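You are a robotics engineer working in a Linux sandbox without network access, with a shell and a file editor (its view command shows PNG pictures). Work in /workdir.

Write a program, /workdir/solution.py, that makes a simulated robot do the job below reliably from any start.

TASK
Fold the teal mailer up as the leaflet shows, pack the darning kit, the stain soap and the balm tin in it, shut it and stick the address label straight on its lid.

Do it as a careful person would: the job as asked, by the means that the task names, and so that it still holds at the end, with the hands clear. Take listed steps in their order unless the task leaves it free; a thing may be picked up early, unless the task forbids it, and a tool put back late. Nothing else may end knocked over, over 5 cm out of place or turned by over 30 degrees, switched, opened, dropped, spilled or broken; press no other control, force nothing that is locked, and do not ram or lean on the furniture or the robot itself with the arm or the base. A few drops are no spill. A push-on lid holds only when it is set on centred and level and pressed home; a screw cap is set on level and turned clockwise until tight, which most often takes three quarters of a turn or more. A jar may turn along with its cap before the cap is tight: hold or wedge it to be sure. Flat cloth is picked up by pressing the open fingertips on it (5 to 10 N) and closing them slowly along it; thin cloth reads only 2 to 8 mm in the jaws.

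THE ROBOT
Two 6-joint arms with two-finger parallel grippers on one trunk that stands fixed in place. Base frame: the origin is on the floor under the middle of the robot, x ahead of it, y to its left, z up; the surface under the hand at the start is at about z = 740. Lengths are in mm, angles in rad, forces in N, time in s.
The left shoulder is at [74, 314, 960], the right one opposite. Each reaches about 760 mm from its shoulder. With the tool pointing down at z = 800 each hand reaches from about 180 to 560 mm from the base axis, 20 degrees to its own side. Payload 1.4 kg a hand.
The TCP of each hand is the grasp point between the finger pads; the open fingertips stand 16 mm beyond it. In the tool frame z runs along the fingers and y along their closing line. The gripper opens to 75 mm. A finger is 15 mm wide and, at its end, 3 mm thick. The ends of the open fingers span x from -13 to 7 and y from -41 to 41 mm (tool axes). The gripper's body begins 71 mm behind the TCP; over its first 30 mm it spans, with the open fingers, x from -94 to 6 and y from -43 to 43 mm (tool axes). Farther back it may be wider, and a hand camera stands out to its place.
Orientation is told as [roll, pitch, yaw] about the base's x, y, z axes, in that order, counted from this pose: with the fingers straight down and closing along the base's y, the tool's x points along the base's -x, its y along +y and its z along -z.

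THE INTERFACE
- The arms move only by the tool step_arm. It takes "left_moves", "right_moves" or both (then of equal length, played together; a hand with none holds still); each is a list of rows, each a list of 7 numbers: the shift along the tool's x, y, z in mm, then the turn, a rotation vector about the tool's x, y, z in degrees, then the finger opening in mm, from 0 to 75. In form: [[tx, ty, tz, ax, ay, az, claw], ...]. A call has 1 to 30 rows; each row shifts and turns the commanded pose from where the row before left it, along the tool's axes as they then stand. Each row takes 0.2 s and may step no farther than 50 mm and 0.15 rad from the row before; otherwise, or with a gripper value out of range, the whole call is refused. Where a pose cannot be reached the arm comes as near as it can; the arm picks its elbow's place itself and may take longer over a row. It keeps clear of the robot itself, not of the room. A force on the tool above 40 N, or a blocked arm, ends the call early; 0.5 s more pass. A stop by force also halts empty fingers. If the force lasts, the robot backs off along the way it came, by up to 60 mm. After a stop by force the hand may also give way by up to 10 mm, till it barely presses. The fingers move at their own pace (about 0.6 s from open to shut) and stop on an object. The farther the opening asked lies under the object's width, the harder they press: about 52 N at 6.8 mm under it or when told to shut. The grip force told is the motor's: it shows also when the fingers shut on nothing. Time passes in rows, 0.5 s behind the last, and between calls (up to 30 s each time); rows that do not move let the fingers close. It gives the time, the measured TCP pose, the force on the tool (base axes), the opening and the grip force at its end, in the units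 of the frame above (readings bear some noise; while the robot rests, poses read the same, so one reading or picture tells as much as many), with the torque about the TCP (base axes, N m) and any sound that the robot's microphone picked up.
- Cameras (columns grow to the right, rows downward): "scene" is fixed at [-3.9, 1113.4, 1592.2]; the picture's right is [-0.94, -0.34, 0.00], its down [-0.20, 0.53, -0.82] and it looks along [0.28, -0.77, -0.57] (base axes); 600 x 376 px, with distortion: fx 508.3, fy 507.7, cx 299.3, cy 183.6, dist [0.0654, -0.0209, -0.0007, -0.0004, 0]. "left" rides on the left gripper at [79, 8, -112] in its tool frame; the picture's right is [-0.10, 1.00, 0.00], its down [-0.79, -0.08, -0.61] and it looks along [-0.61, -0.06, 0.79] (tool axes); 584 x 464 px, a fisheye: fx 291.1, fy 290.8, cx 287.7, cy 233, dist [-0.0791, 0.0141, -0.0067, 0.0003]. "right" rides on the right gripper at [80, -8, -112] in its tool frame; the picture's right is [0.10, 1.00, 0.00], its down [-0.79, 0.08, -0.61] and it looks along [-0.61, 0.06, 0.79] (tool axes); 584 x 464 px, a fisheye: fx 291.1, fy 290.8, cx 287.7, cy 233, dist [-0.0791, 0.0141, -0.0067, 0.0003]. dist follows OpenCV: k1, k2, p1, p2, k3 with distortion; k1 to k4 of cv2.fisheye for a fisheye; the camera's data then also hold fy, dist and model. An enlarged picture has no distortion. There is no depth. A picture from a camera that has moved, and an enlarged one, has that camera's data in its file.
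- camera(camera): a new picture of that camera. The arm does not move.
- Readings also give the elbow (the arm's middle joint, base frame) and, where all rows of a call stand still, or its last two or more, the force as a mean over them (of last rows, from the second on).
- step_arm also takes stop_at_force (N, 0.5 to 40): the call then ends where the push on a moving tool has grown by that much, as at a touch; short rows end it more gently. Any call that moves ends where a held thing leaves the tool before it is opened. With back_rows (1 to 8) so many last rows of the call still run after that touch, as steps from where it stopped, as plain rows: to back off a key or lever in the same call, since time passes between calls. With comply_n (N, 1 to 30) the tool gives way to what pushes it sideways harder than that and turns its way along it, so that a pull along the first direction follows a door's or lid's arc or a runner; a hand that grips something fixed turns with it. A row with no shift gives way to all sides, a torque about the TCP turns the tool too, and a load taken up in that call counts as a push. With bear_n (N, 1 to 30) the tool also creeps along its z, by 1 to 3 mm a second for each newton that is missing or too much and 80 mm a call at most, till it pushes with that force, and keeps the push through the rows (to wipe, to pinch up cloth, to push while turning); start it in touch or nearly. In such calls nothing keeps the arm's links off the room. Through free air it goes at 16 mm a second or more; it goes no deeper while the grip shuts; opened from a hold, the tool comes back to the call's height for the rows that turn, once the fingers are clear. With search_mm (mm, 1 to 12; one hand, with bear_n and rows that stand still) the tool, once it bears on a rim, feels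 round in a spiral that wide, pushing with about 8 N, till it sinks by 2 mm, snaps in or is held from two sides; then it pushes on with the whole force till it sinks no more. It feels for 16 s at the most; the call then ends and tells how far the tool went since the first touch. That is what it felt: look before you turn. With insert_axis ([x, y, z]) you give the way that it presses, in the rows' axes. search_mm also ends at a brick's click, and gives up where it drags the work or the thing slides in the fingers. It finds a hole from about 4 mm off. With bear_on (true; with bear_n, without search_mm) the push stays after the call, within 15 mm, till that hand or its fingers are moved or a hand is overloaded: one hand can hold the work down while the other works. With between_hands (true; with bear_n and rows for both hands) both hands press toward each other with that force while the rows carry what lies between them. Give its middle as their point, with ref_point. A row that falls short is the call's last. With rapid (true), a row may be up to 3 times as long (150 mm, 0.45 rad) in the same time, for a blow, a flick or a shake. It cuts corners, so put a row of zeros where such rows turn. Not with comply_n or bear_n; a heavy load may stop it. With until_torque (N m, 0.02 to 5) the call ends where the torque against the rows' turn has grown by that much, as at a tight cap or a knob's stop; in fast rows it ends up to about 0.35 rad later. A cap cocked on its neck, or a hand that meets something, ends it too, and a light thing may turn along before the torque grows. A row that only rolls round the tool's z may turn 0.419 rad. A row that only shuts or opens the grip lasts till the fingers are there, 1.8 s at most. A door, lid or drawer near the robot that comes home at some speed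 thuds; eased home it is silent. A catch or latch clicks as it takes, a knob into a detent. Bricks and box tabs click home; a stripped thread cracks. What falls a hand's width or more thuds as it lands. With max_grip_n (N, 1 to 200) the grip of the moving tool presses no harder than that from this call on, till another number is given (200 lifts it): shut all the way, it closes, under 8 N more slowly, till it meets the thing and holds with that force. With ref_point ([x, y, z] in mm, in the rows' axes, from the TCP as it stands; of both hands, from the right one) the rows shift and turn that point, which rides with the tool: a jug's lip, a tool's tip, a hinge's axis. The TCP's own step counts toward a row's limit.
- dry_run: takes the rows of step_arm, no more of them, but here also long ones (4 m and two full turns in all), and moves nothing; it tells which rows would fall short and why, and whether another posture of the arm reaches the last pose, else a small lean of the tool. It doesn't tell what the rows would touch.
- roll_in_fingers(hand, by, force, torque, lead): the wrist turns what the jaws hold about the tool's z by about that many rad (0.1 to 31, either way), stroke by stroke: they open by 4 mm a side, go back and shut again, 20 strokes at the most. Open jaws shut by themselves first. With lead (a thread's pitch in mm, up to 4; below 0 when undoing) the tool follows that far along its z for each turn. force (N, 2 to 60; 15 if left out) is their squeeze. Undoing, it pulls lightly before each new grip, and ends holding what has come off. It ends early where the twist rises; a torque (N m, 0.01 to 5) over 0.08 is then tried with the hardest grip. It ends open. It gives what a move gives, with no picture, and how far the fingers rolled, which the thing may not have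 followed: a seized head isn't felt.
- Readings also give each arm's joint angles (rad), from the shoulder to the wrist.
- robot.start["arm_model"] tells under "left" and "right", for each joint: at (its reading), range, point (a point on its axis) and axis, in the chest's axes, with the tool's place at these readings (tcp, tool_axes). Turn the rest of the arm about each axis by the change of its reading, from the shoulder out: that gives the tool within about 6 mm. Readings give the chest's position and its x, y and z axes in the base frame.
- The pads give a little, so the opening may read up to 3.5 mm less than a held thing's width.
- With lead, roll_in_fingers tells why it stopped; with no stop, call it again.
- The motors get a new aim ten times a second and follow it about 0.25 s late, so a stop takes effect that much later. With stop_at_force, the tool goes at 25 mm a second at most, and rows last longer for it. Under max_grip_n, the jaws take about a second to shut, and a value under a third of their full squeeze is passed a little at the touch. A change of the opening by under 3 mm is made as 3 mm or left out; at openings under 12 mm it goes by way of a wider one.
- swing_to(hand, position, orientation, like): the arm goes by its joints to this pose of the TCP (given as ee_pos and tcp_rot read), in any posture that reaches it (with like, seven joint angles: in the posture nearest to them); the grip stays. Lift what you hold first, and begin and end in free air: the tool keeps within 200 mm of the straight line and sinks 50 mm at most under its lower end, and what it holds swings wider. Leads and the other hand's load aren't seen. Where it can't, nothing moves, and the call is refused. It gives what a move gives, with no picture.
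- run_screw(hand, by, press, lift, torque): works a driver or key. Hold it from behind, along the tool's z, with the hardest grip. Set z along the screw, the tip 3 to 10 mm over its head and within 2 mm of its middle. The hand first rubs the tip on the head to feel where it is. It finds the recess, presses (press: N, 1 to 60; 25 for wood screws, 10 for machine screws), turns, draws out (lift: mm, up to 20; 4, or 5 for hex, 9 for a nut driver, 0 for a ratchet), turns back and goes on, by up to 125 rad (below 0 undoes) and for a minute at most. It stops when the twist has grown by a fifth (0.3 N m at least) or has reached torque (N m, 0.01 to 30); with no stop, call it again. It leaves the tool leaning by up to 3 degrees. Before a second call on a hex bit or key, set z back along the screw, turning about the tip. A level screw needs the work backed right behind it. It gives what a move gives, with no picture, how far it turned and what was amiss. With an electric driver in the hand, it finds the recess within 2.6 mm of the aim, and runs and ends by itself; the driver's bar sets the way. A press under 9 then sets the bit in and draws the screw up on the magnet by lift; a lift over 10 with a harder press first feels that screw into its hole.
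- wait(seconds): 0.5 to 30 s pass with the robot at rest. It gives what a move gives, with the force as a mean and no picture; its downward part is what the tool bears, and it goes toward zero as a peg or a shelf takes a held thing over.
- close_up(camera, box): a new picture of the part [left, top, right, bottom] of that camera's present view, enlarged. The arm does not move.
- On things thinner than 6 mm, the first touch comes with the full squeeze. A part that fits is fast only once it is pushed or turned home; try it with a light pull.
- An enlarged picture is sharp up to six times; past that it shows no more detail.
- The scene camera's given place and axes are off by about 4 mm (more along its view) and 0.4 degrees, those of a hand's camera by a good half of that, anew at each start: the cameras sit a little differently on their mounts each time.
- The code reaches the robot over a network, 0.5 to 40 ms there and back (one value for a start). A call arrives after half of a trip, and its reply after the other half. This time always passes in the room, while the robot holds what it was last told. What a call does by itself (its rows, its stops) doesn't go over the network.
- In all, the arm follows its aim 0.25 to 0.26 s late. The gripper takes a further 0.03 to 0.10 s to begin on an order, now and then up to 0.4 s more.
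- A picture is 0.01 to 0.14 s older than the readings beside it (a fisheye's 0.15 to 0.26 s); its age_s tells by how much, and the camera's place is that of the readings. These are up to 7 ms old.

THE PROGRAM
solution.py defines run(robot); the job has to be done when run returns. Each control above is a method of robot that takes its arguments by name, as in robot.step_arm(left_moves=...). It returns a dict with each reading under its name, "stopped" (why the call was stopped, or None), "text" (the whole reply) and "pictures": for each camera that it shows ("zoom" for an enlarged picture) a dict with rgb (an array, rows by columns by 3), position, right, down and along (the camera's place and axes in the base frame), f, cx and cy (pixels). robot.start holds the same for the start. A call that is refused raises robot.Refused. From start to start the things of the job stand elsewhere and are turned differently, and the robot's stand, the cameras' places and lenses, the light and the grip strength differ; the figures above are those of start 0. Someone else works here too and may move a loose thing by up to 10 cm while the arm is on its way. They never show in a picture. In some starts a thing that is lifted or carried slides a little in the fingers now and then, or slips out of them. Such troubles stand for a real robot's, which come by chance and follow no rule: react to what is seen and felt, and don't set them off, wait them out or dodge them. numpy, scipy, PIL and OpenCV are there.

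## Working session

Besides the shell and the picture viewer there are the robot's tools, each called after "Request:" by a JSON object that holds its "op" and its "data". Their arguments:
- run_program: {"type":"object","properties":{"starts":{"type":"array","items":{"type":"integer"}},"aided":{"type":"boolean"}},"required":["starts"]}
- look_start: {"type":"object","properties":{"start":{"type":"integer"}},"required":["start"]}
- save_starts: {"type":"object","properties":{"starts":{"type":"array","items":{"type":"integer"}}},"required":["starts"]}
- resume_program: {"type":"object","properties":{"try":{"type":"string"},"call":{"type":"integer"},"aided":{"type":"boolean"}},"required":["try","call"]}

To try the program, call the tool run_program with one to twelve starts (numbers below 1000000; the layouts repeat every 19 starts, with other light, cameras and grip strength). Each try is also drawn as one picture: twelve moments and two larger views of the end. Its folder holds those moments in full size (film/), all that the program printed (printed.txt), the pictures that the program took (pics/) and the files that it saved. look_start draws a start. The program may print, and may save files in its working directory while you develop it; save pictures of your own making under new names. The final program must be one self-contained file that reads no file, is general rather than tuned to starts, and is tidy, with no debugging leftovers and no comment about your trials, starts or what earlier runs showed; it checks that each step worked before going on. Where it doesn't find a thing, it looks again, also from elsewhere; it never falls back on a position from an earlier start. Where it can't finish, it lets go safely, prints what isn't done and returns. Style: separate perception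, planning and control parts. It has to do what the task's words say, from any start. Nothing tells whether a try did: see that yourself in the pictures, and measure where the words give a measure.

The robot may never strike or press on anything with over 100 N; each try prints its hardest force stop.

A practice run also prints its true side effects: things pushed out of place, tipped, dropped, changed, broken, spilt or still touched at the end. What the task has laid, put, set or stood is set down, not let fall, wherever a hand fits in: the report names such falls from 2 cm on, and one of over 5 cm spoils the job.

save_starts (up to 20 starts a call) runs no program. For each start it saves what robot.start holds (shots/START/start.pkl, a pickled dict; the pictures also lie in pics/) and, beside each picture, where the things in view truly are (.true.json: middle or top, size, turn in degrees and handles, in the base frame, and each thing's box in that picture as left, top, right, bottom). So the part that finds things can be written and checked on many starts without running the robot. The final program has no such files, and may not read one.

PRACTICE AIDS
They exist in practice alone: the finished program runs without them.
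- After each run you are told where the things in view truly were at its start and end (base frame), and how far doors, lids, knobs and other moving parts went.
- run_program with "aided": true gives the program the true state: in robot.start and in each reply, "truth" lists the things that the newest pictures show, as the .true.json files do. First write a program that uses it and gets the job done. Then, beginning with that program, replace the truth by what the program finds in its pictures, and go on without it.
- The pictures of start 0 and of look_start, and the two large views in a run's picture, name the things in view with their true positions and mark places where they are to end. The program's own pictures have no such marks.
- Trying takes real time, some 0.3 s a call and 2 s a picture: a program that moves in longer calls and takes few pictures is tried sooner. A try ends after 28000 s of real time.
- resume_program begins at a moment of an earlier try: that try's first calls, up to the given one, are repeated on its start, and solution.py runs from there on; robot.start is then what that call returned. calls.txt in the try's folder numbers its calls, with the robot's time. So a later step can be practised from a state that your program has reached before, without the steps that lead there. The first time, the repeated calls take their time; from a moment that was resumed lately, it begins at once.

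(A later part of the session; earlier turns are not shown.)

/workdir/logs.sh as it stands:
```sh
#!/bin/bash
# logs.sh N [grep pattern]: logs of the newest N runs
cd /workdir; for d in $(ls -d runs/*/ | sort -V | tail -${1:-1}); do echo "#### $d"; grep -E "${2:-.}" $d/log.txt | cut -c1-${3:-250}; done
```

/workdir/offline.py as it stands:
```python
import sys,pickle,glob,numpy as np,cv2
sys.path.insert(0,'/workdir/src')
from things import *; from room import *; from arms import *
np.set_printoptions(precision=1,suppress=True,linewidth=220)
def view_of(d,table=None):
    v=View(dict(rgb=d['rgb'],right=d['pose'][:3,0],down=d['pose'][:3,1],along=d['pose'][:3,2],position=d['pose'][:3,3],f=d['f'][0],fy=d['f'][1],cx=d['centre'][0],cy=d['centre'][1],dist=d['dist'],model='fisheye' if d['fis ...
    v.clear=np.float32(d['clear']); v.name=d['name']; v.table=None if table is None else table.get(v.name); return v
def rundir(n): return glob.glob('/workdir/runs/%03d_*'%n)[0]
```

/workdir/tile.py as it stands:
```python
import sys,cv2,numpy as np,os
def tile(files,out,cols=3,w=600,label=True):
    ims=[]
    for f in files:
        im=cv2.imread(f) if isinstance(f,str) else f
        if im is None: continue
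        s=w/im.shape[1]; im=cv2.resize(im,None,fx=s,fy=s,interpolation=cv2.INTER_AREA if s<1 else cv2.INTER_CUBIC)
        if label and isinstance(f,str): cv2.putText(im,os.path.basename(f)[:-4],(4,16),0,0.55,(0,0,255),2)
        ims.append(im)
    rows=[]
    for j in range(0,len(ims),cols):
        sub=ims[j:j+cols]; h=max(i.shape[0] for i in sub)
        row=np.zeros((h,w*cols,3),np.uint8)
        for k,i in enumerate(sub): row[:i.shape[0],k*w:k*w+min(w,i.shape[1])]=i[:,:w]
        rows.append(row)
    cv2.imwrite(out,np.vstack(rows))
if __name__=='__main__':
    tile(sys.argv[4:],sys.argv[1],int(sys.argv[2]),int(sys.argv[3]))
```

```bash
cd /workdir && ./logs.sh 1
```

```text
#### runs/095_start9/
== 18 shut_lid call 304 t=697 TRUE 395,20,-0 t0 B90 T46 lw103 lo90 lt84 rw172 ro90 rt89 ri90
    @2253 c306 r tip[  6. -72. 124.] lag[-3. -5. -0.] a2 w4.8 396,30,-3 t0 F90 B91 L42 T46 lw103 lt84 rw172 ro90 rt89 ri90
  fit1 c308 v1 sup 0.95 n221 err [-1.9  0.2 -1.2] 0 L42~1/42 T45~2/46 14<inspect:1761<shut_lid:2255<_run_c
    @2258 c310 l tip[-28.  26. 171.] lag[-3.  2. -2.] a2 w71.8 396,31,-3 t0 F90 B91 L42 T46 lw103 lt84 li95 rw172 ro90 rt89
    @2260 c311 l tip[ -3.  28. 118.] lag[ 4.  3. -4.] a1 w72.2 r tip[  1. -73. 122.] lag[-5. -4. -2.] a2 w5.0 397,31,-2 t0 F90 L43 T115 lw103 lo90 lt84 li95 rw172 ro90 rt89
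    @2261 c312 l tip[ -8.  28. 118.] lag[ 2.  3. -2.] a1 w63.5 r tip[  5. -73. 125.] lag[ 0. -4.  0.] a1 w4.8 398,30,-2 t0 F90 L43 T115 lw103 lo90 lt84 li95 rw172 ro90 rt89
    @2262 c313 r tip[ -17. -146.  157.] lag[ 3. -1. -2.] a1 w61.6 397,32,-3 t0 F90 B91 L43 T115 lw103 lo90 lt84 li95 rw105 rt89
    @2263 c314 l tip[ -9.  26. 119.] lag[ 0.  3. -2.] a1 w62.8 397,32,-3 t0 F90 B91 L43 T115 lw103 lo90 lt84 li95 rw105 rt89
    @2265 c315 l tip[-17.  26. 107.] lag[ 0.  3. -1.] a1 w62.6 397,32,-3 t0 F90 B91 L52 T115 lw103 lo90 lt84 li95 rw105 rt89
    @2265 c316 l tip[-20.  26.  98.] lag[ 0.  3. -2.] a1 w62.6 397,32,-3 t0 F90 B91 L58 T115 lw103 lo90 lt84 li95 rw105 rt89
    @2265 c317 l tip[-23.  26.  89.] lag[ 0.  3. -3.] a1 w62.6 397,32,-3 t0 F90 B91 L65 T115 lw103 lo90 lt84 li95 rw105 rt89
    @2265 c318 l tip[-24.  25.  76.] lag[ 1.  2. -4.] a1 w62.5 397,32,-3 t0 F90 B91 L73 T115 lw103 lo90 lt84 li95 rw104 rt89
    @2266 c319 l tip[-35.  27. 126.] lag[-6.  5. -9.] a2 w74.5 395,33,-3 t0 F88 L66 T103 lw102 lo90 lt84 li95 rw103 ro90 rt89
    @2267 c320 l tip[-56.  18.  97.] lag[-10.   1.  -5.] a3 w0.0 424,31,-9 t0 F89 B90 L79 T98 lw102 lo90 lt84 li96 rw103 rt89
    @2269 c321 l tip[-61.  18.  78.] lag[-10.   2.  -9.] a3 w0.0 424,31,-9 t0 F89 B91 L87 T92 lw102 lo90 lt84 li96 rw103 rt89
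    @2269 c322 l tip[-64.  20.  71.] lag[-11.   3.  -1.] a3 w0.0 424,31,-9 t0 F90 B91 L89 T90 lw102 lo90 lt84 li96 rw103 rt89
    @2269 c323 l tip[-64.  21.  71.] lag[-11.   5.  -2.] a3 w0.0 424,31,-9 t0 F90 B91 L89 T90 lw102 lo90 lt84 li96 rw103 rt89
    @2270 c324 l tip[-57.  19. 129.] lag[ -4.   2. -11.] a2 w0.0 424,31,-9 t0 F90 L89 T90 lw102 lo90 lt84 li96 rw103 ro90 rt89
  fit2 c327 v1 sup 0.96 n280 err [-0.5  0.5 -0.5] -0 L85~1/89 14<inspect:1761<shut_lid:2273<_run_c
FAIL Trouble('the lid does not stay shut') [('shut_lid', 2275)] call 327 TRUE 424,31,-9 t0 F90 B91 L89 T90 lfe90 lw102 lo90 lt84 li96 rt89
```

```bash
cd /workdir && ls runs/095_start9/pics | tail -8; python3 tile.py v/a.png 3 500 $(ls runs/095_start9/pics/*.png | tail -4)
```

```text
382_left.json
382_left.png
383_zoom.json
383_zoom.png
384_left.json
384_left.png
385_right.json
385_right.png
```

View /workdir/v/a.png

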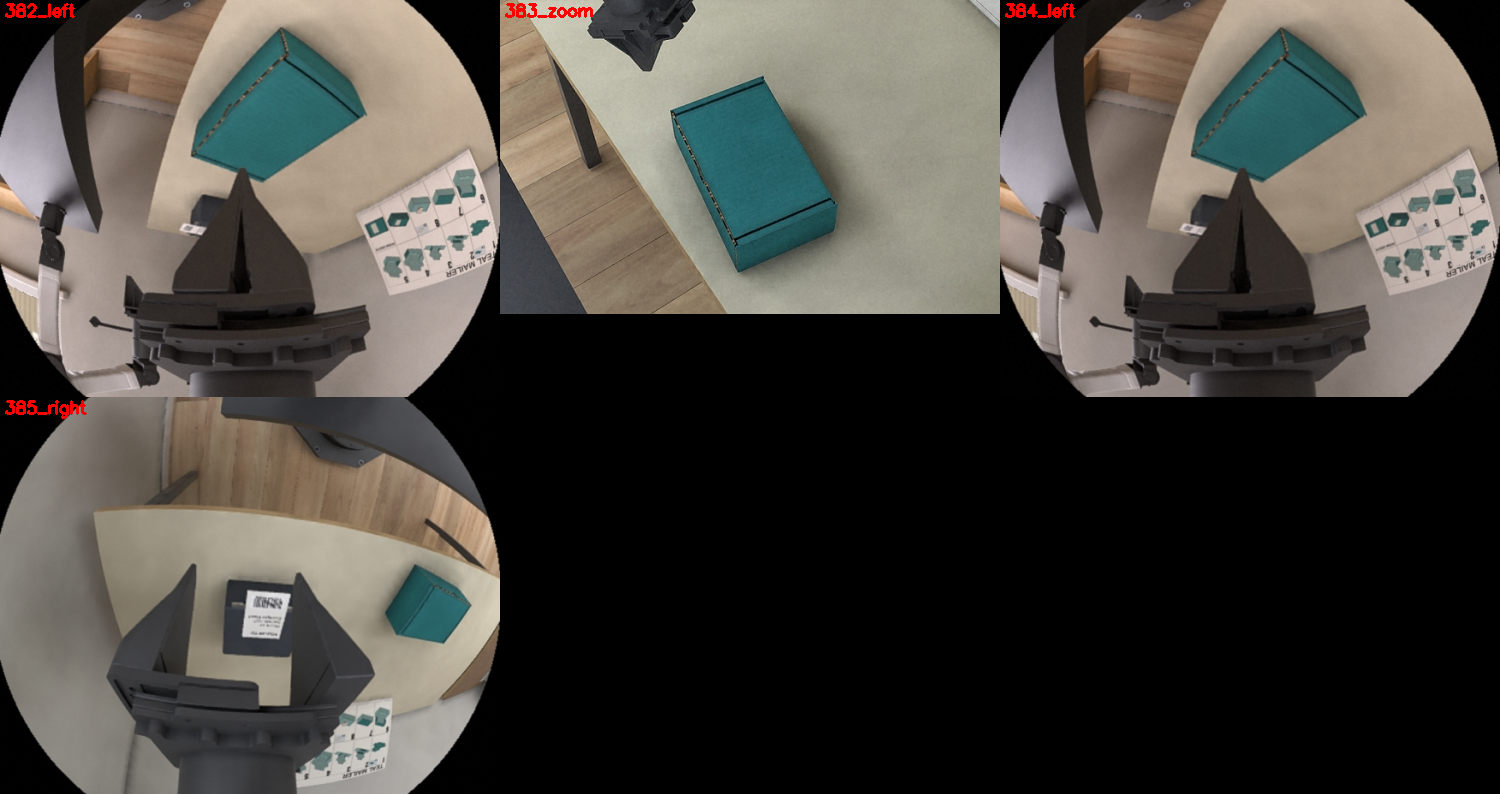

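```bash
cd /workdir && cat src/outline.py src/eyes.py src/camera.py
```

```text
import cv2
import numpy as np
from geom import *
from camera import *
from mailer import *

TEAL = 0.27


def outline_samples():
    """Points along all panels' edges in the flat blank: panel, place, direction and outward normal."""
    rows = []
    for index, (_, _, _, outline) in enumerate(PANELS.values()):
        spin = np.sign(np.cross(outline, np.roll(outline, -1, 0))[:, 2].sum())
        for a, b in zip(outline, np.roll(outline, -1, 0)):
            n, along = max(1, int(np.linalg.norm(b - a) / 6)), unit(b - a)
            rows += [(index, a + (b - a) * (i + 0.5) / n, along, spin * np.cross(along, EZ)) for i in range(n)]
    return [np.array(column) for column in zip(*rows)]


def carried_by(name):
    """Which panels turn with a panel's fold."""
    def lineage(panel):
        return [] if panel is None else [panel] + lineage(PANELS[panel][0])
    return np.array([name in lineage(panel) for panel in PANELS])


SAMPLES = outline_samples()
CARRIED = {name: carried_by(name) for name in PANELS}


class Silhouette:
    """The points of the mailer's outline that stand against the background in one view."""

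    def __init__(self, view, poses):
        panel, place, along, outward = SAMPLES
        R = poses[panel, :3, :3]
        P = np.einsum('nab,nb->na', R, place) + poses[panel, :3, 3]
        along, outward = np.einsum('nab,nb->na', R, along), np.einsum('nab,nb->na', R, outward)
        covered = np.zeros((view.height, view.width), np.uint8)
        uv = view.project(P)
        for index in range(len(poses)):
            cv2.fillPoly(covered, [np.int32(np.clip(uv[panel == index], -999, 1999) * 8)], 1, shift=3)
        across = unit(np.cross(along, P - view.pose[:3, 3]))
        across *= np.sign((across * outward).sum(1))[:, None]
        P = P + across * (CARD / 2 * np.abs((across * R[:, :, 2]).sum(1)))[:, None]
        uv = view.project(P)
        normal = unit((view.project(P + along) - uv)[:, ::-1] * (1, -1))
        scale = ((view.project(P + across) - uv) * normal).sum(1)
        normal *= np.sign(scale)[:, None]
        scale = np.abs(scale)
        outside = uv + normal * np.maximum(4, 4 * scale)[:, None]
        keep = (view.sees(uv) & view.sees(outside) & (sample(covered, outside) == 0)
                & (sample(covered, uv - normal * (2 + 2 * scale)[:, None]) == 1))
        self.view, self.panel, self.points, self.across = view, panel[keep], P[keep], across[keep]
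        self.uv, self.normal, self.scale = uv[keep], normal[keep], scale[keep]

    def edges(self, reach):
        """How far out (pixels) the nearest step from teal to a pale ground lies, and where there is one."""
        step = 0.5 if reach < 10 else 1.0
        s = np.arange(-reach - 3, reach + 3.01, step)
        uv = self.uv[:, None] + self.normal[:, None] * s[:, None]
        red, teal, k = sample(self.view.red, uv), sample(self.view.teal, uv), int(3 / step)
        rise = (red[:, 2:] - red[:, :-2])[:, k - 1:1 - k]
        s = s[k:-k]
        fits = ((teal[:, :-2 * k] > TEAL) & (teal[:, 2 * k:] < TEAL - 0.1) & (red[:, 2 * k:] > 1.35 * red[:, :-2 * k] + 16)
                & self.view.sees(uv[:, k:-k]))
        peak = (rise >= np.roll(rise, 1, 1)) & (rise >= np.roll(rise, -1, 1)) & (rise > 6 * step)
        merit = np.where(fits & peak, rise / (1 + (2 * s / reach) ** 2), 0)[:, 1:-1]
        best, row = merit.argmax(1) + 1, np.arange(len(merit))
        a, b, c = rise[row, best - 1], rise[row, best], rise[row, best + 1]
        return s[best] + step * 0.5 * (a - c) / np.minimum(a - 2 * b + c, -1e-3), merit.max(1) > 0

    def verdict(self):
        """For each point, whether the picture confirms it and whether it speaks against it."""
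        offset, found = self.edges(4)
        slack = np.maximum(2.0, 2.0 * self.scale)
        step = self.normal * (slack + 2)[:, None]
        inner, outer = sample(self.view.teal, self.uv - step), sample(self.view.teal, self.uv + step)
        bright = sample(self.view.red, self.uv - step) > 90
        hit = found & (np.abs(offset) < slack)
        return hit, ~hit & ((outer > TEAL) | (inner < TEAL) & bright)


class Fit:
    """The mailer fitted to its outline in some views.

    The guess is trusted to within spread: shifts (mm) and turns (degrees) along the base's axes,
    and degrees by fold for the folds that may differ.
    """

    def __init__(self, views, guess, spread, fold_spread, start=None, reach=30.0):
        self.views, self.guess, self.loose = views, guess, list(fold_spread)
        self.spread = np.r_[spread, list(fold_spread.values())] + 1e-4
        self.change = np.zeros(len(self.spread))
        if start is not None:
            self.change[:len(start)] = start
        for mm in np.geomspace(reach, 2.5, 11):
            self.improve(mm)
        self.mailer = self.changed()
        poses = self.mailer.poses()
        self.hits, self.misses = np.zeros(len(PANELS)), np.zeros(len(PANELS))
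        for view in views:
            outline = Silhouette(view, poses)
            for count, which in zip((self.hits, self.misses), outline.verdict() if len(outline.uv) else ()):
                np.add.at(count, outline.panel[which], 1)
        self.support = self.hits.sum() / (self.hits.sum() + self.misses.sum() + 10)
        self.doubt = np.sqrt(np.diag(np.linalg.inv(self.information)))

    def changed(self):
        T, c = self.guess.T, self.change
        return self.guess.changed(pose(T[:3, 3] + c[:3], exp_rot(np.radians(c[3:6])) @ T[:3, :3]),
                                  {name: self.guess.folds[name] + d for name, d in zip(self.loose, c[6:])})

    def improve(self, reach):
        mailer = self.changed()
        poses = mailer.poses()
        rows, errors, weights = [np.zeros((0, len(self.change)))], [[]], [[]]
        for view in self.views:
            outline = Silhouette(view, poses)
            if len(outline.uv) < 3:
                continue
            offset, found = outline.edges(int(max(3, reach * np.median(outline.scale))))
            P, m, panel, scale = (a[found] for a in (outline.points, outline.across, outline.panel, outline.scale))
            J = [m, np.radians(np.cross(P - mailer.T[:3, 3], m))]
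            for name in self.loose:
                T, (_, point, axis, _) = poses[list(PANELS).index(name)], PANELS[name]
                J.append(np.radians(np.cross(P - apply(T, point), m) @ (T[:3, :3] @ axis)) * CARRIED[name][panel])
            rows.append(np.column_stack(J))
            errors.append(offset[found] / scale)
            weights.append(1 / (4 + 2 / scale ** 2 + 0.5 * reach ** 2 * (reach > 4)))
        J, error, weight = np.vstack(rows), np.concatenate(errors), np.concatenate(weights)
        step = np.zeros(len(self.change))
        for _ in range(4):
            w = weight / (1 + ((error - J @ step) / (0.4 * reach)) ** 2)
            self.information = (J.T * w) @ J + np.diag(self.spread ** -2.0)
            step = np.linalg.solve(self.information, (J.T * w) @ error - self.change / self.spread ** 2)
        self.change += step


def fit_mailer(views, guess, spread, fold_spread):
    """The best fit; where the guess itself does not lead to a good one, others round it are tried."""
    random = np.random.default_rng(0)
    best = Fit(views, guess, spread, fold_spread)
    for attempt in range(24):
        if best.support > 0.9 - 0.006 * attempt:
            break
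        start = best.spread * random.normal(size=len(best.spread))
        start[6:] *= attempt % 2
        fit = Fit(views, guess, spread, fold_spread, start, 45.0 if attempt < 4 else 25.0)
        if fit.hits.sum() - fit.misses.sum() > best.hits.sum() - best.misses.sum():
            best = fit
    return best
import numpy as np
from scipy.optimize import least_squares
from geom import *
from camera import *
from mailer import *
from arms import *
from body import *
from outline import *
from things import *

ARM_SPREAD = vec(1, 1, 1, 5, 2, 2, 15, 15, 15, 0.5, 0.5, 0.5, 3, 3, 6, 0.3, 0.3, 0.3)
SCENE_SPREAD = vec(4, 4, 8, 0.4, 0.4, 0.4)


def nudge(c):
    return pose(c[:3], exp_rot(np.radians(c[3:6])))


class Sighting:
    """Where one picture puts the flat blank, and how firmly."""

    def __init__(self, view, fit):
        self.view, self.blank, self.camera = view, fit.mailer.T, view.pose
        lever = np.eye(6)
        lever[:3, 3:] = -np.radians(cross_matrix(self.blank[:3, 3] - self.camera[:3, 3]))
        wobble = np.diag(np.repeat((0.6, 0.15) if view.name in SIDE else (0.3, 0.02), 3) ** 2)
        covariance = 0.5 * np.linalg.inv(fit.information)[:6, :6] + lever @ wobble @ lever.T
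        self.whiten = np.linalg.inv(np.linalg.cholesky(covariance))

    def misfit(self, camera, blank):
        seen = self.camera @ inv(camera) @ blank
        return self.whiten @ np.r_[seen[:3, 3] - self.blank[:3, 3], np.degrees(rotvec(seen[:3, :3] @ self.blank[:3, :3].T))]


class Eyes:
    """Takes pictures, and knows where the cameras truly are."""

    def __init__(self, robot, mover):
        self.robot, self.mover = robot, mover
        pictures = robot.start['pictures']
        self.mount = {h: inv(mover[h].read) @ View(pictures[h]).pose for h in SIDE}
        self.scene, self.scene_error = View(pictures['scene']), np.zeros(6)
        self.table = {}

    def camera_pose(self, view, calibration=None):
        if view.name not in SIDE:
            error = nudge(self.scene_error if calibration is None else calibration)
            return self.scene.pose @ error @ inv(self.scene.pose) @ view.told
        arm = self.mover[view.name]
        c = arm.calibration if calibration is None else calibration
        return arm.true_at(view.q, c, view.sag) @ self.mount[view.name] @ nudge(c[12:])

    def develop(self, name, data):
        view = View(data)
        view.name, view.told = name, view.pose
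        if name in SIDE:
            arm = self.mover[name]
            view.q = arm.chain.ik(view.told @ inv(self.mount[name]), arm.q)[0]
            view.sag = arm.sag(view.q)
        view.pose, view.table = self.camera_pose(view), self.table.get(name)
        view.hide(np.vstack([arm_balls(arm, arm.q, arm.width)[0] for arm in self.mover.arms.values()]))
        return view

    def first_views(self):
        return [self.develop(name, data) for name, data in self.robot.start['pictures'].items()]

    def take(self, name):
        return self.develop(name, self.robot.camera(camera=name)['pictures'][name])

    def close_up(self, point, radius):
        """An enlarged picture from the scene camera, or None where the point is out of its view."""
        scene = self.scene
        centre, half = scene.project(point), radius * scene.f[0] / np.linalg.norm(point - scene.pose[:3, 3])
        size = vec(scene.width, scene.height)
        low, high = np.clip(centre - half * vec(1, 0.75), 0, size), np.clip(centre + half * vec(1, 0.75), 0, size)
        if (high - low).min() < 30:
            return None
        reply = self.robot.close_up(camera='scene', box=[int(v) for v in (*low, *high)])
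        return self.develop('scene', reply['pictures']['zoom'])

    def calibrate(self, sightings, blank):
        """Adjusts both arms, the scene camera and the blank's pose to all sightings; gives the pose and the misfits."""
        parts = {'left': slice(0, 18), 'right': slice(18, 36), 'scene': slice(36, 42)}
        spread = np.r_[ARM_SPREAD, ARM_SPREAD, SCENE_SPREAD, 100, 100, 30]

        def placed(x):
            return blank @ pose((x[42], x[43], 0), rot(EZ, x[44]))

        def misfits(x):
            return np.array([s.misfit(self.camera_pose(s.view, x[parts[s.view.name]]), placed(x)) for s in sightings])

        x, trust = np.zeros(len(spread)), np.ones((len(sightings), 1))
        for _ in range(3):
            x = least_squares(lambda x: np.r_[(trust * misfits(x)).ravel(), x / spread], x, x_scale=spread, max_nfev=6).x
            size = np.sqrt((misfits(x) ** 2).mean(1))
            trust = 1 / np.sqrt(1 + (size[:, None] / 2) ** 4)
        for hand in SIDE:
            self.mover[hand].calibrate(x[parts[hand]])
        self.scene_error = x[parts['scene']]
        for s in sightings:
            s.view.pose = self.camera_pose(s.view)
        return placed(x), size

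    def learn_table(self, views, blank):
        for name in ('scene', *SIDE):
            colours = [c for v in views if v.name == name for c in [table_colour(v, blank)] if c is not None]
            self.table[name] = np.median(colours, 0) if colours else vec(190, 178, 150)
        for view in views:
            view.table = self.table[view.name]
import cv2
import numpy as np
from geom import *


class View:
    """One picture with its camera: pose (x right, y down, z along) and lens."""

    def __init__(self, data):
        self.rgb = np.ascontiguousarray(data['rgb'])
        self.height, self.width = self.rgb.shape[:2]
        axes = np.column_stack([data['right'], data['down'], data['along']])
        self.pose = pose(data['position'], Rotation.from_matrix(axes).as_matrix())
        self.f = vec(data['f'], data.get('fy', data['f']))
        self.centre = vec(data['cx'], data['cy'])
        self.fisheye = data.get('model') == 'fisheye'
        self.dist = np.array(data.get('dist', np.zeros(5)), float)
        self.red, green, blue = cv2.split(self.rgb.astype(np.float32))
        self.teal = np.minimum(1 - (self.red + 4) / ((green + blue) / 2 + 4), 2 * (green + 4) / (blue + 4) - 1.25)
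        self.clear = np.ones((self.height, self.width), np.float32)

    def pixels(self, P):
        """Pixels of points given in the camera's own axes."""
        x, y, z = P[..., 0], P[..., 1], P[..., 2]
        k = self.dist
        if self.fisheye:
            r = np.hypot(x, y) + 1e-9
            t = np.minimum(np.arctan2(r, z), 1.5)
            s = t * (1 + t * t * (k[0] + t * t * (k[1] + t * t * (k[2] + t * t * k[3])))) / r
            a, b = x * s, y * s
        else:
            z = np.maximum(z, 1.0)
            a, b = x / z, y / z
            r2 = np.minimum(a * a + b * b, 1.5)
            s = 1 + r2 * (k[0] + r2 * (k[1] + r2 * k[4]))
            a, b = (a * s + 2 * k[2] * a * b + k[3] * (r2 + 2 * a * a),
                    b * s + k[2] * (r2 + 2 * b * b) + 2 * k[3] * a * b)
        return np.stack([a, b], -1) * self.f + self.centre

    def project(self, P):
        return self.pixels(apply(inv(self.pose), P))

    def rays(self, uv):
        """Unit directions of pixels, in the camera's own axes."""
        ab = (np.asarray(uv, float) - self.centre) / self.f
        k = self.dist
        if self.fisheye:
            r = np.linalg.norm(ab, axis=-1) + 1e-9
            t = r.copy()
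            for _ in range(12):
                t = np.minimum(r / (1 + t * t * (k[0] + t * t * (k[1] + t * t * (k[2] + t * t * k[3])))), 1.5)
            return np.concatenate([ab * (np.sin(t) / r)[..., None], np.cos(t)[..., None]], -1)
        d = np.concatenate([ab, np.ones(ab.shape[:-1] + (1,))], -1)
        for _ in range(6):
            d[..., :2] += (np.asarray(uv, float) - self.pixels(d * 100)) / self.f
        return d / np.linalg.norm(d, axis=-1, keepdims=True)

    def on_plane(self, uv, z):
        d = self.rays(uv) @ self.pose[:3, :3].T
        return self.pose[:3, 3] + d * ((z - self.pose[2, 3]) / np.minimum(d[..., 2:], -1e-3))

    def hide(self, balls):
        """Marks as not clear what balls (x, y, z, radius) cover, and the black rim round a fisheye's picture."""
        u, v = np.meshgrid(np.arange(1.5, self.width, 4), np.arange(1.5, self.height, 4))
        uv = np.stack([u, v], -1)
        centres = apply(inv(self.pose), balls[:, :3])
        distance = np.linalg.norm(centres, axis=1)
        far = distance > balls[:, 3] + 50
        edge = np.sqrt(1 - (balls[far, 3] / distance[far]) ** 2)
        clear = (self.rays(uv) @ unit(centres[far]).T < edge).all(-1)
        if self.fisheye:
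            clear &= np.linalg.norm((uv - self.centre) / self.f, axis=-1) < 0.96
        self.clear = cv2.resize(clear.astype(np.float32), (self.width, self.height))

    def sees(self, uv):
        inside = (uv >= 2).all(-1) & (uv < (self.width - 3, self.height - 3)).all(-1)
        return inside & (sample(self.clear, uv) > 0.5)

    def hues(self, table):
        """Redness, blueness and brightness of each pixel, compared with the table's colour."""
        ratio = (cv2.GaussianBlur(self.rgb, (0, 0), 0.6).astype(np.float32) + 2) / np.float32(table + 2)
        return np.log(ratio[..., 0] / ratio[..., 1]), np.log(ratio[..., 2] / ratio[..., 1]), ratio.mean(-1)


def sample(image, uv):
    """Bilinear samples of an image at an array of pixels."""
    flat = uv.reshape(-1, 2).astype(np.float32)
    count = len(flat)
    grid = np.zeros((-(-max(count, 1) // 1024) * 1024, 2), np.float32)
    grid[:count] = flat
    out = cv2.remap(image, grid.reshape(-1, 1024, 2), None, cv2.INTER_LINEAR, borderMode=cv2.BORDER_REPLICATE)
    return out.reshape((-1,) + image.shape[2:])[:count].reshape(uv.shape[:-1] + image.shape[2:])
```

```bash
cd /workdir && cat runs/082*/log.txt | cut -c1-200 | tail -50; ls runs/082*/pics/*.png | tail -22
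```

```text
[([409.0, 30.0, 881.0], -2.0, 38, [855.0, 908.0])]
down tip [26.8  3.1 54.9] err [0.5 3.  4.9] F [0.  0.6 0.6] w0.2 | B=90.7 F=89.7 L=91.4 T=88.2 li=86.7 lo=89.6 lt=92.7 lw=102.5 rfe=89.6 ri=91.5 rt=87.9 rw=103.2
[([410.0, 32.0, 843.0], -2.0, 37, [816.0, 870.0])]
down tip [24.4  2.  44.1] err [1.4 1.9 4.1] F [0.4 0.1 0.8] w0.2 | B=90.7 F=89.7 L=91.4 T=88.2 li=86.7 lo=89.6 lt=92.7 lw=102.5 rfe=89.6 ri=91.5 rt=87.9 rw=103.2
[([411.0, 29.0, 835.0], -2.0, 33, [810.0, 859.0])]
down tip [18.1  2.3 28.9] err [2.  2.2 4. ] F [0.1 0.1 0.4] w0.2 | B=90.7 F=89.7 L=91.4 T=88.2 li=86.7 lo=89.6 lt=92.7 lw=102.5 rfe=89.6 ri=91.5 rt=87.9 rw=103.2
[([408.0, 30.0, 827.0], -2.0, 20, [810.0, 844.0])]
down tip [14.8  2.3 16.6] err [1.9 2.2 4.7] F [0.8 0.8 0.5] w0.2 | B=90.7 F=89.7 L=91.4 T=88.2 li=86.7 lo=89.6 lt=92.7 lw=102.5 rfe=89.6 ri=91.5 rt=87.9 rw=103.2
[([406.0, 29.0, 821.0], -2.0, 8, [810.0, 831.0])]
down tip [14.2  1.3 10.4] err [2.  1.2 5.3] F [0.2 0.5 0.9] w0.2 | [400.0, 29.0, 742.0] -3 t0 B=90.7 F=89.7 L=91.4 T=88.2 li=86.7 lo=89.6 lt=92.7 lw=102.5 rfe=89.6 rt=87.9 rw=103.2
[([405.0, 28.0, 817.0], -2.0, 2, [809.0, 825.0])]
== laid t=511.5 [400.0, 29.0, 742.0] -3 t0 B=90.7 F=89.7 L=91.4 T=88.2 li=86.7 lo=89.6 lt=92.7 lw=102.5 rfe=89.6 rt=87.9 rw=103.2
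press tip [82.5 -3.  14. ] err [12.1 -2.8 13.9] F [0.2 0.2 0.7] w0.0 | [400.0, 29.0, 742.0] -3 t0 B=90.7 F=89.7 L=91.4 T=88.2 li=86.7 lo=89.6 lt=92.7 lw=102.5 rfe=89.6 rt=87.9 rw=103.2
out tip [-22.8   1.4  10.3] err [2.1 1.3 3.2] F [ 0.4  0.2 -0.2] w10.3 | [398.0, 28.0, 741.0] -3 t0 B=90.7 F=89.7 L=91.4 T=88.2 li=86.7 lo=89.6 lt=92.7 lw=102.4 rfe=89.6 rt=87.9 rw=103.2
[([402.0, 28.0, 809.0], -2.0, 2, [807.0, 811.0])]
[([402.0, 28.0, 809.0], -2.0, 2, [807.0, 811.0])]
[([402.0, 28.0, 809.0], -2.0, 2, [807.0, 811.0])]
== stuck t=526.6 F=89.7 L=91.4 T=88.2 lfe=89.6 li=86.7 lo=89.6 lt=92.7 lw=102.4 ri=91.5 ro=89.6 rt=87.9 rw=103.1
runs/082_start9/pics/298_right.png
runs/082_start9/pics/299_zoom.png
runs/082_start9/pics/301_right.png
runs/082_start9/pics/303_right.png
runs/082_start9/pics/305_right.png
runs/082_start9/pics/307_right.png
runs/082_start9/pics/309_right.png
runs/082_start9/pics/311_zoom.png
runs/082_start9/pics/313_right.png
runs/082_start9/pics/315_right.png
runs/082_start9/pics/317_right.png
runs/082_start9/pics/320_right.png
runs/082_start9/pics/321_zoom.png
```

```bash
cd /workdir && P=runs/082_start9/pics; python3 tile.py v/a.png 3 480 $P/298_right.png $P/299_zoom.png $P/309_right.png $P/311_zoom.png $P/317_right.png $P/321_zoom.png; cat src/body.py; cat tplace.py
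```

```text
import numpy as np
from geom import *

BEAM = (pose((50, 0, 889)), vec(100, 420, 30))
TABLE_TOP = (pose((600, 0, TABLE - 100)), vec(700, 1200, 100))
FINGER = np.array([(0, 10, 6), (-7, -2, 8), (1, -2, 6)]
                  + [(x, z, t / 2) for z, back, t in ((-15, -30, 10), (-28, -46, 13), (-42, -66, 17), (-58, -90, 22))
                     for x in np.linspace(7 - t / 2, back + t / 2, (7 - back) // t + 1)])
PALM = np.array([(x, y, -86, 16) for x in (-80, -56, -32, -9) for y in (-28, 0, 28)]
                + [(-44, 0, z, 31) for z in (-100, -120, -143, -166)]
                + [(25, 0, -100, 6), (50, 0, -106, 8), (79, 0, -112, 20)], float)
FINGER_BALLS, HAND_BALLS = 2 * len(FINGER), 2 * len(FINGER) + len(PALM)
UPPER_ARM_BALLS = 6


def hand_balls(opening):
    """Balls (x, y, z, radius) that cover the hand, in the tool's frame."""
    x, z, r = FINGER.T
    y = opening / 2 + r * np.where(z > -10, 0.3, 0.85)
    return np.vstack([np.c_[x, y, z, r], np.c_[x, -y, z, r], PALM])


def arm_balls(arm, q, opening):
    """Balls that cover the hand and arm, for a stack of postures."""
    T, P, A = arm.chain.frames(np.atleast_2d(q) + np.radians(arm.calibration[:6]))
    hand = hand_balls(opening)
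    hand_centres = hand[:, :3] @ T[:, :3, :3].transpose(0, 2, 1) + T[:, None, :3, 3]
    wrist = T[:, :3, :3] @ vec(-44, 0, -166) + T[:, :3, 3]
    motor = A[:, 4] * np.sign(A[0, 4] @ np.cross(A[0, 3], P[0, 3] - wrist[0]))
    links = ([(wrist + motor * s, 31) for s in (38, 68)]
             + [(wrist + (P[:, 3] - wrist) * s, 34) for s in (0.5, 1)]
             + [(P[:, 3] + (P[:, 2] - P[:, 3]) * s, 36) for s in np.linspace(0.14, 1, 7)]
             + [(P[:, 2] + (P[:, 1] - P[:, 2]) * s, 40) for s in np.linspace(0, 0.9, UPPER_ARM_BALLS)])
    centres = np.concatenate([hand_centres, np.stack([c for c, _ in links], 1)], 1)
    radii = np.r_[hand[:, 3], [r for _, r in links]]
    return np.concatenate([apply(arm.foot(arm.calibration), centres),
                           np.broadcast_to(radii[:, None], centres.shape[:2] + (1,))], -1)


def clear_of_blocks(balls, blocks):
    """For each posture, the least distance of its balls from any of the blocks."""
    least = np.full(len(balls), np.inf)
    for T, half in blocks:
        p = np.abs((balls[..., :3] - T[:3, 3]) @ T[:3, :3]) - half
        outside = np.maximum(p, 0)
        d = np.sqrt((outside * outside).sum(-1)) + np.minimum(p.max(-1), 0) - balls[..., 3]
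        least = np.minimum(least, d.min(-1))
    return least


def clear_of_balls(balls, others):
    """For each posture, the least distance of its balls from those of the other arm."""
    a, b = balls[..., :3], others[..., :3]
    square = (a * a).sum(-1)[:, :, None] + (b * b).sum(-1)[:, None] - 2 * a @ b.transpose(0, 2, 1)
    return (np.sqrt(np.maximum(square, 0)) - balls[:, :, None, 3] - others[:, None, :, 3]).min((1, 2))


def clear_of_robot(arm, q, balls, others=None):
    """Room (mm) that postures leave to the joint limits, to a stretched elbow, to the beam and to the other arm."""
    room = np.minimum(60 * np.minimum(arm.chain.margin(q), q[:, 2] - 0.4) + 6,
                      clear_of_blocks(balls[:, :-UPPER_ARM_BALLS], [BEAM]) - 10)
    return room if others is None else np.minimum(room, clear_of_balls(balls, others) - 20)


class Router:
    """Finds ways through free air, as straight lines in the joints."""
    ROOM = 22.0

    def __init__(self, arm, opening, other_balls, blocks):
        self.arm, self.opening, self.others, self.blocks = arm, opening, other_balls, blocks + [TABLE_TOP]

    def clearance(self, q):
        q = np.atleast_2d(q)
        balls = arm_balls(self.arm, q, self.opening)
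        return np.minimum(clear_of_blocks(balls, self.blocks), clear_of_robot(self.arm, q, balls, self.others) + 10)

    def distance(self, a, b):
        return np.linalg.norm((a - b) * (450, 450, 350, 220, 180, 110))

    def is_free(self, a, b, ends):
        """Whether the line keeps its distance, which may shrink toward the ends of the way."""
        q = np.linspace(a, b, 2 + int(self.distance(a, b) / 18))
        wanted = np.full(len(q), self.ROOM)
        for end, room in ends:
            wanted = np.minimum(wanted, [room - 3 + 0.08 * self.distance(p, end) for p in q])
        return (self.clearance(q) >= wanted).all()

    def route(self, start, goal):
        """Postures from start to goal, the goal included; two trees grow toward each other."""
        ends = [(q, self.clearance(q)[0]) for q in (start, goal)]
        if self.is_free(start, goal, ends):
            return [goal]
        random = np.random.default_rng(0)
        trees = [[[start]], [[goal]]]
        for k in range(900):
            grown, facing = trees[k % 2], trees[1 - k % 2]
            path = grown[int(random.integers(len(grown))) if k % 4 > 1 else 0]
            T = self.arm.true_at(path[-1])
            step = random.normal(size=3) * 60 + (0, 0, 50) - T[:3, 2] * random.uniform(0, 90)
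            q = self.arm.posture(shifted(T, step) @ pose(R=exp_rot(random.normal(size=3) * 0.25)))
            if q is None:
                continue
            q += (facing[0][0] - q) * random.uniform(0, 0.5) * (k % 3 == 0)
            if self.clearance(q)[0] < self.ROOM or not self.is_free(path[-1], q, ends):
                continue
            grown.append(path + [q])
            for other in sorted(facing, key=lambda p: self.distance(p[-1], q) + 60 * len(p))[:3]:
                if self.is_free(q, other[-1], ends):
                    joined = grown[-1] + other[::-1]
                    return self.shortened(joined[::-1] if k % 2 else joined, ends)
        raise Trouble(f'the {self.arm.name} arm finds no free way')

    def shortened(self, path, ends):
        kept, i = [], 0
        while i < len(path) - 1:
            i = next(j for j in range(len(path) - 1, i, -1) if j == i + 1 or self.is_free(path[i], path[j], ends))
            kept.append(path[i])
        return kept
from offline import *; from stages import *; from lay import layout; import time
S=make_stages()
def setup(n):
    st=pickle.load(open(f'shots/{n}/start.pkl','rb')); L=layout(n); m=L['teal mailer']; l=L['address label']
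    r=Room(); r.mailer=Mailer(lying(*m['centre'][:2],m['yaw']+90)); r.label=lying(*l['centre'][:2],l['yaw']+90,75); r.feeder=r.label@pose((38,0,-75)); r.far=apply(r.mailer.T,(316,0,0))[0]+80
    for k in ITEMS: r.items[k]=lying(*L[k]['centre'][:2],L[k]['yaw'])
    return {h:Arm(h,st) for h in SIDE},r
if __name__=='__main__':
  print('   '+''.join('%-20s'%k for k in S))
  for n in map(int,sys.argv[1:]) if sys.argv[1:] else range(19):
    A,r=setup(n); T=r.mailer.T; s='%2d '%n; t=time.time()
    for k,st in S.items():
        if k=='drag': s+='%3.0f,%4.0f,%3.0f:%3.0f    '%(*T[:2,3],heading(T),st.room(A,T,r.fixed())); continue
        G=st.place(A,r.fixed(),T,(lambda G:np.allclose(T,G,atol=.01) or can_drag(T,G) and S['drag'].room(A,G,r.fixed())>0) if k=='scoop' else None); s+='%3.0f,%4.0f,%3.0f:%3.0f%s   '%(*G[:2,3],heading(G),st.room(A,G,r.fixed()),'*' if np.allclose(G,T) else ' '); T=G
    print(s,'%.0fs'%(time.time()-t),flush=True)
```

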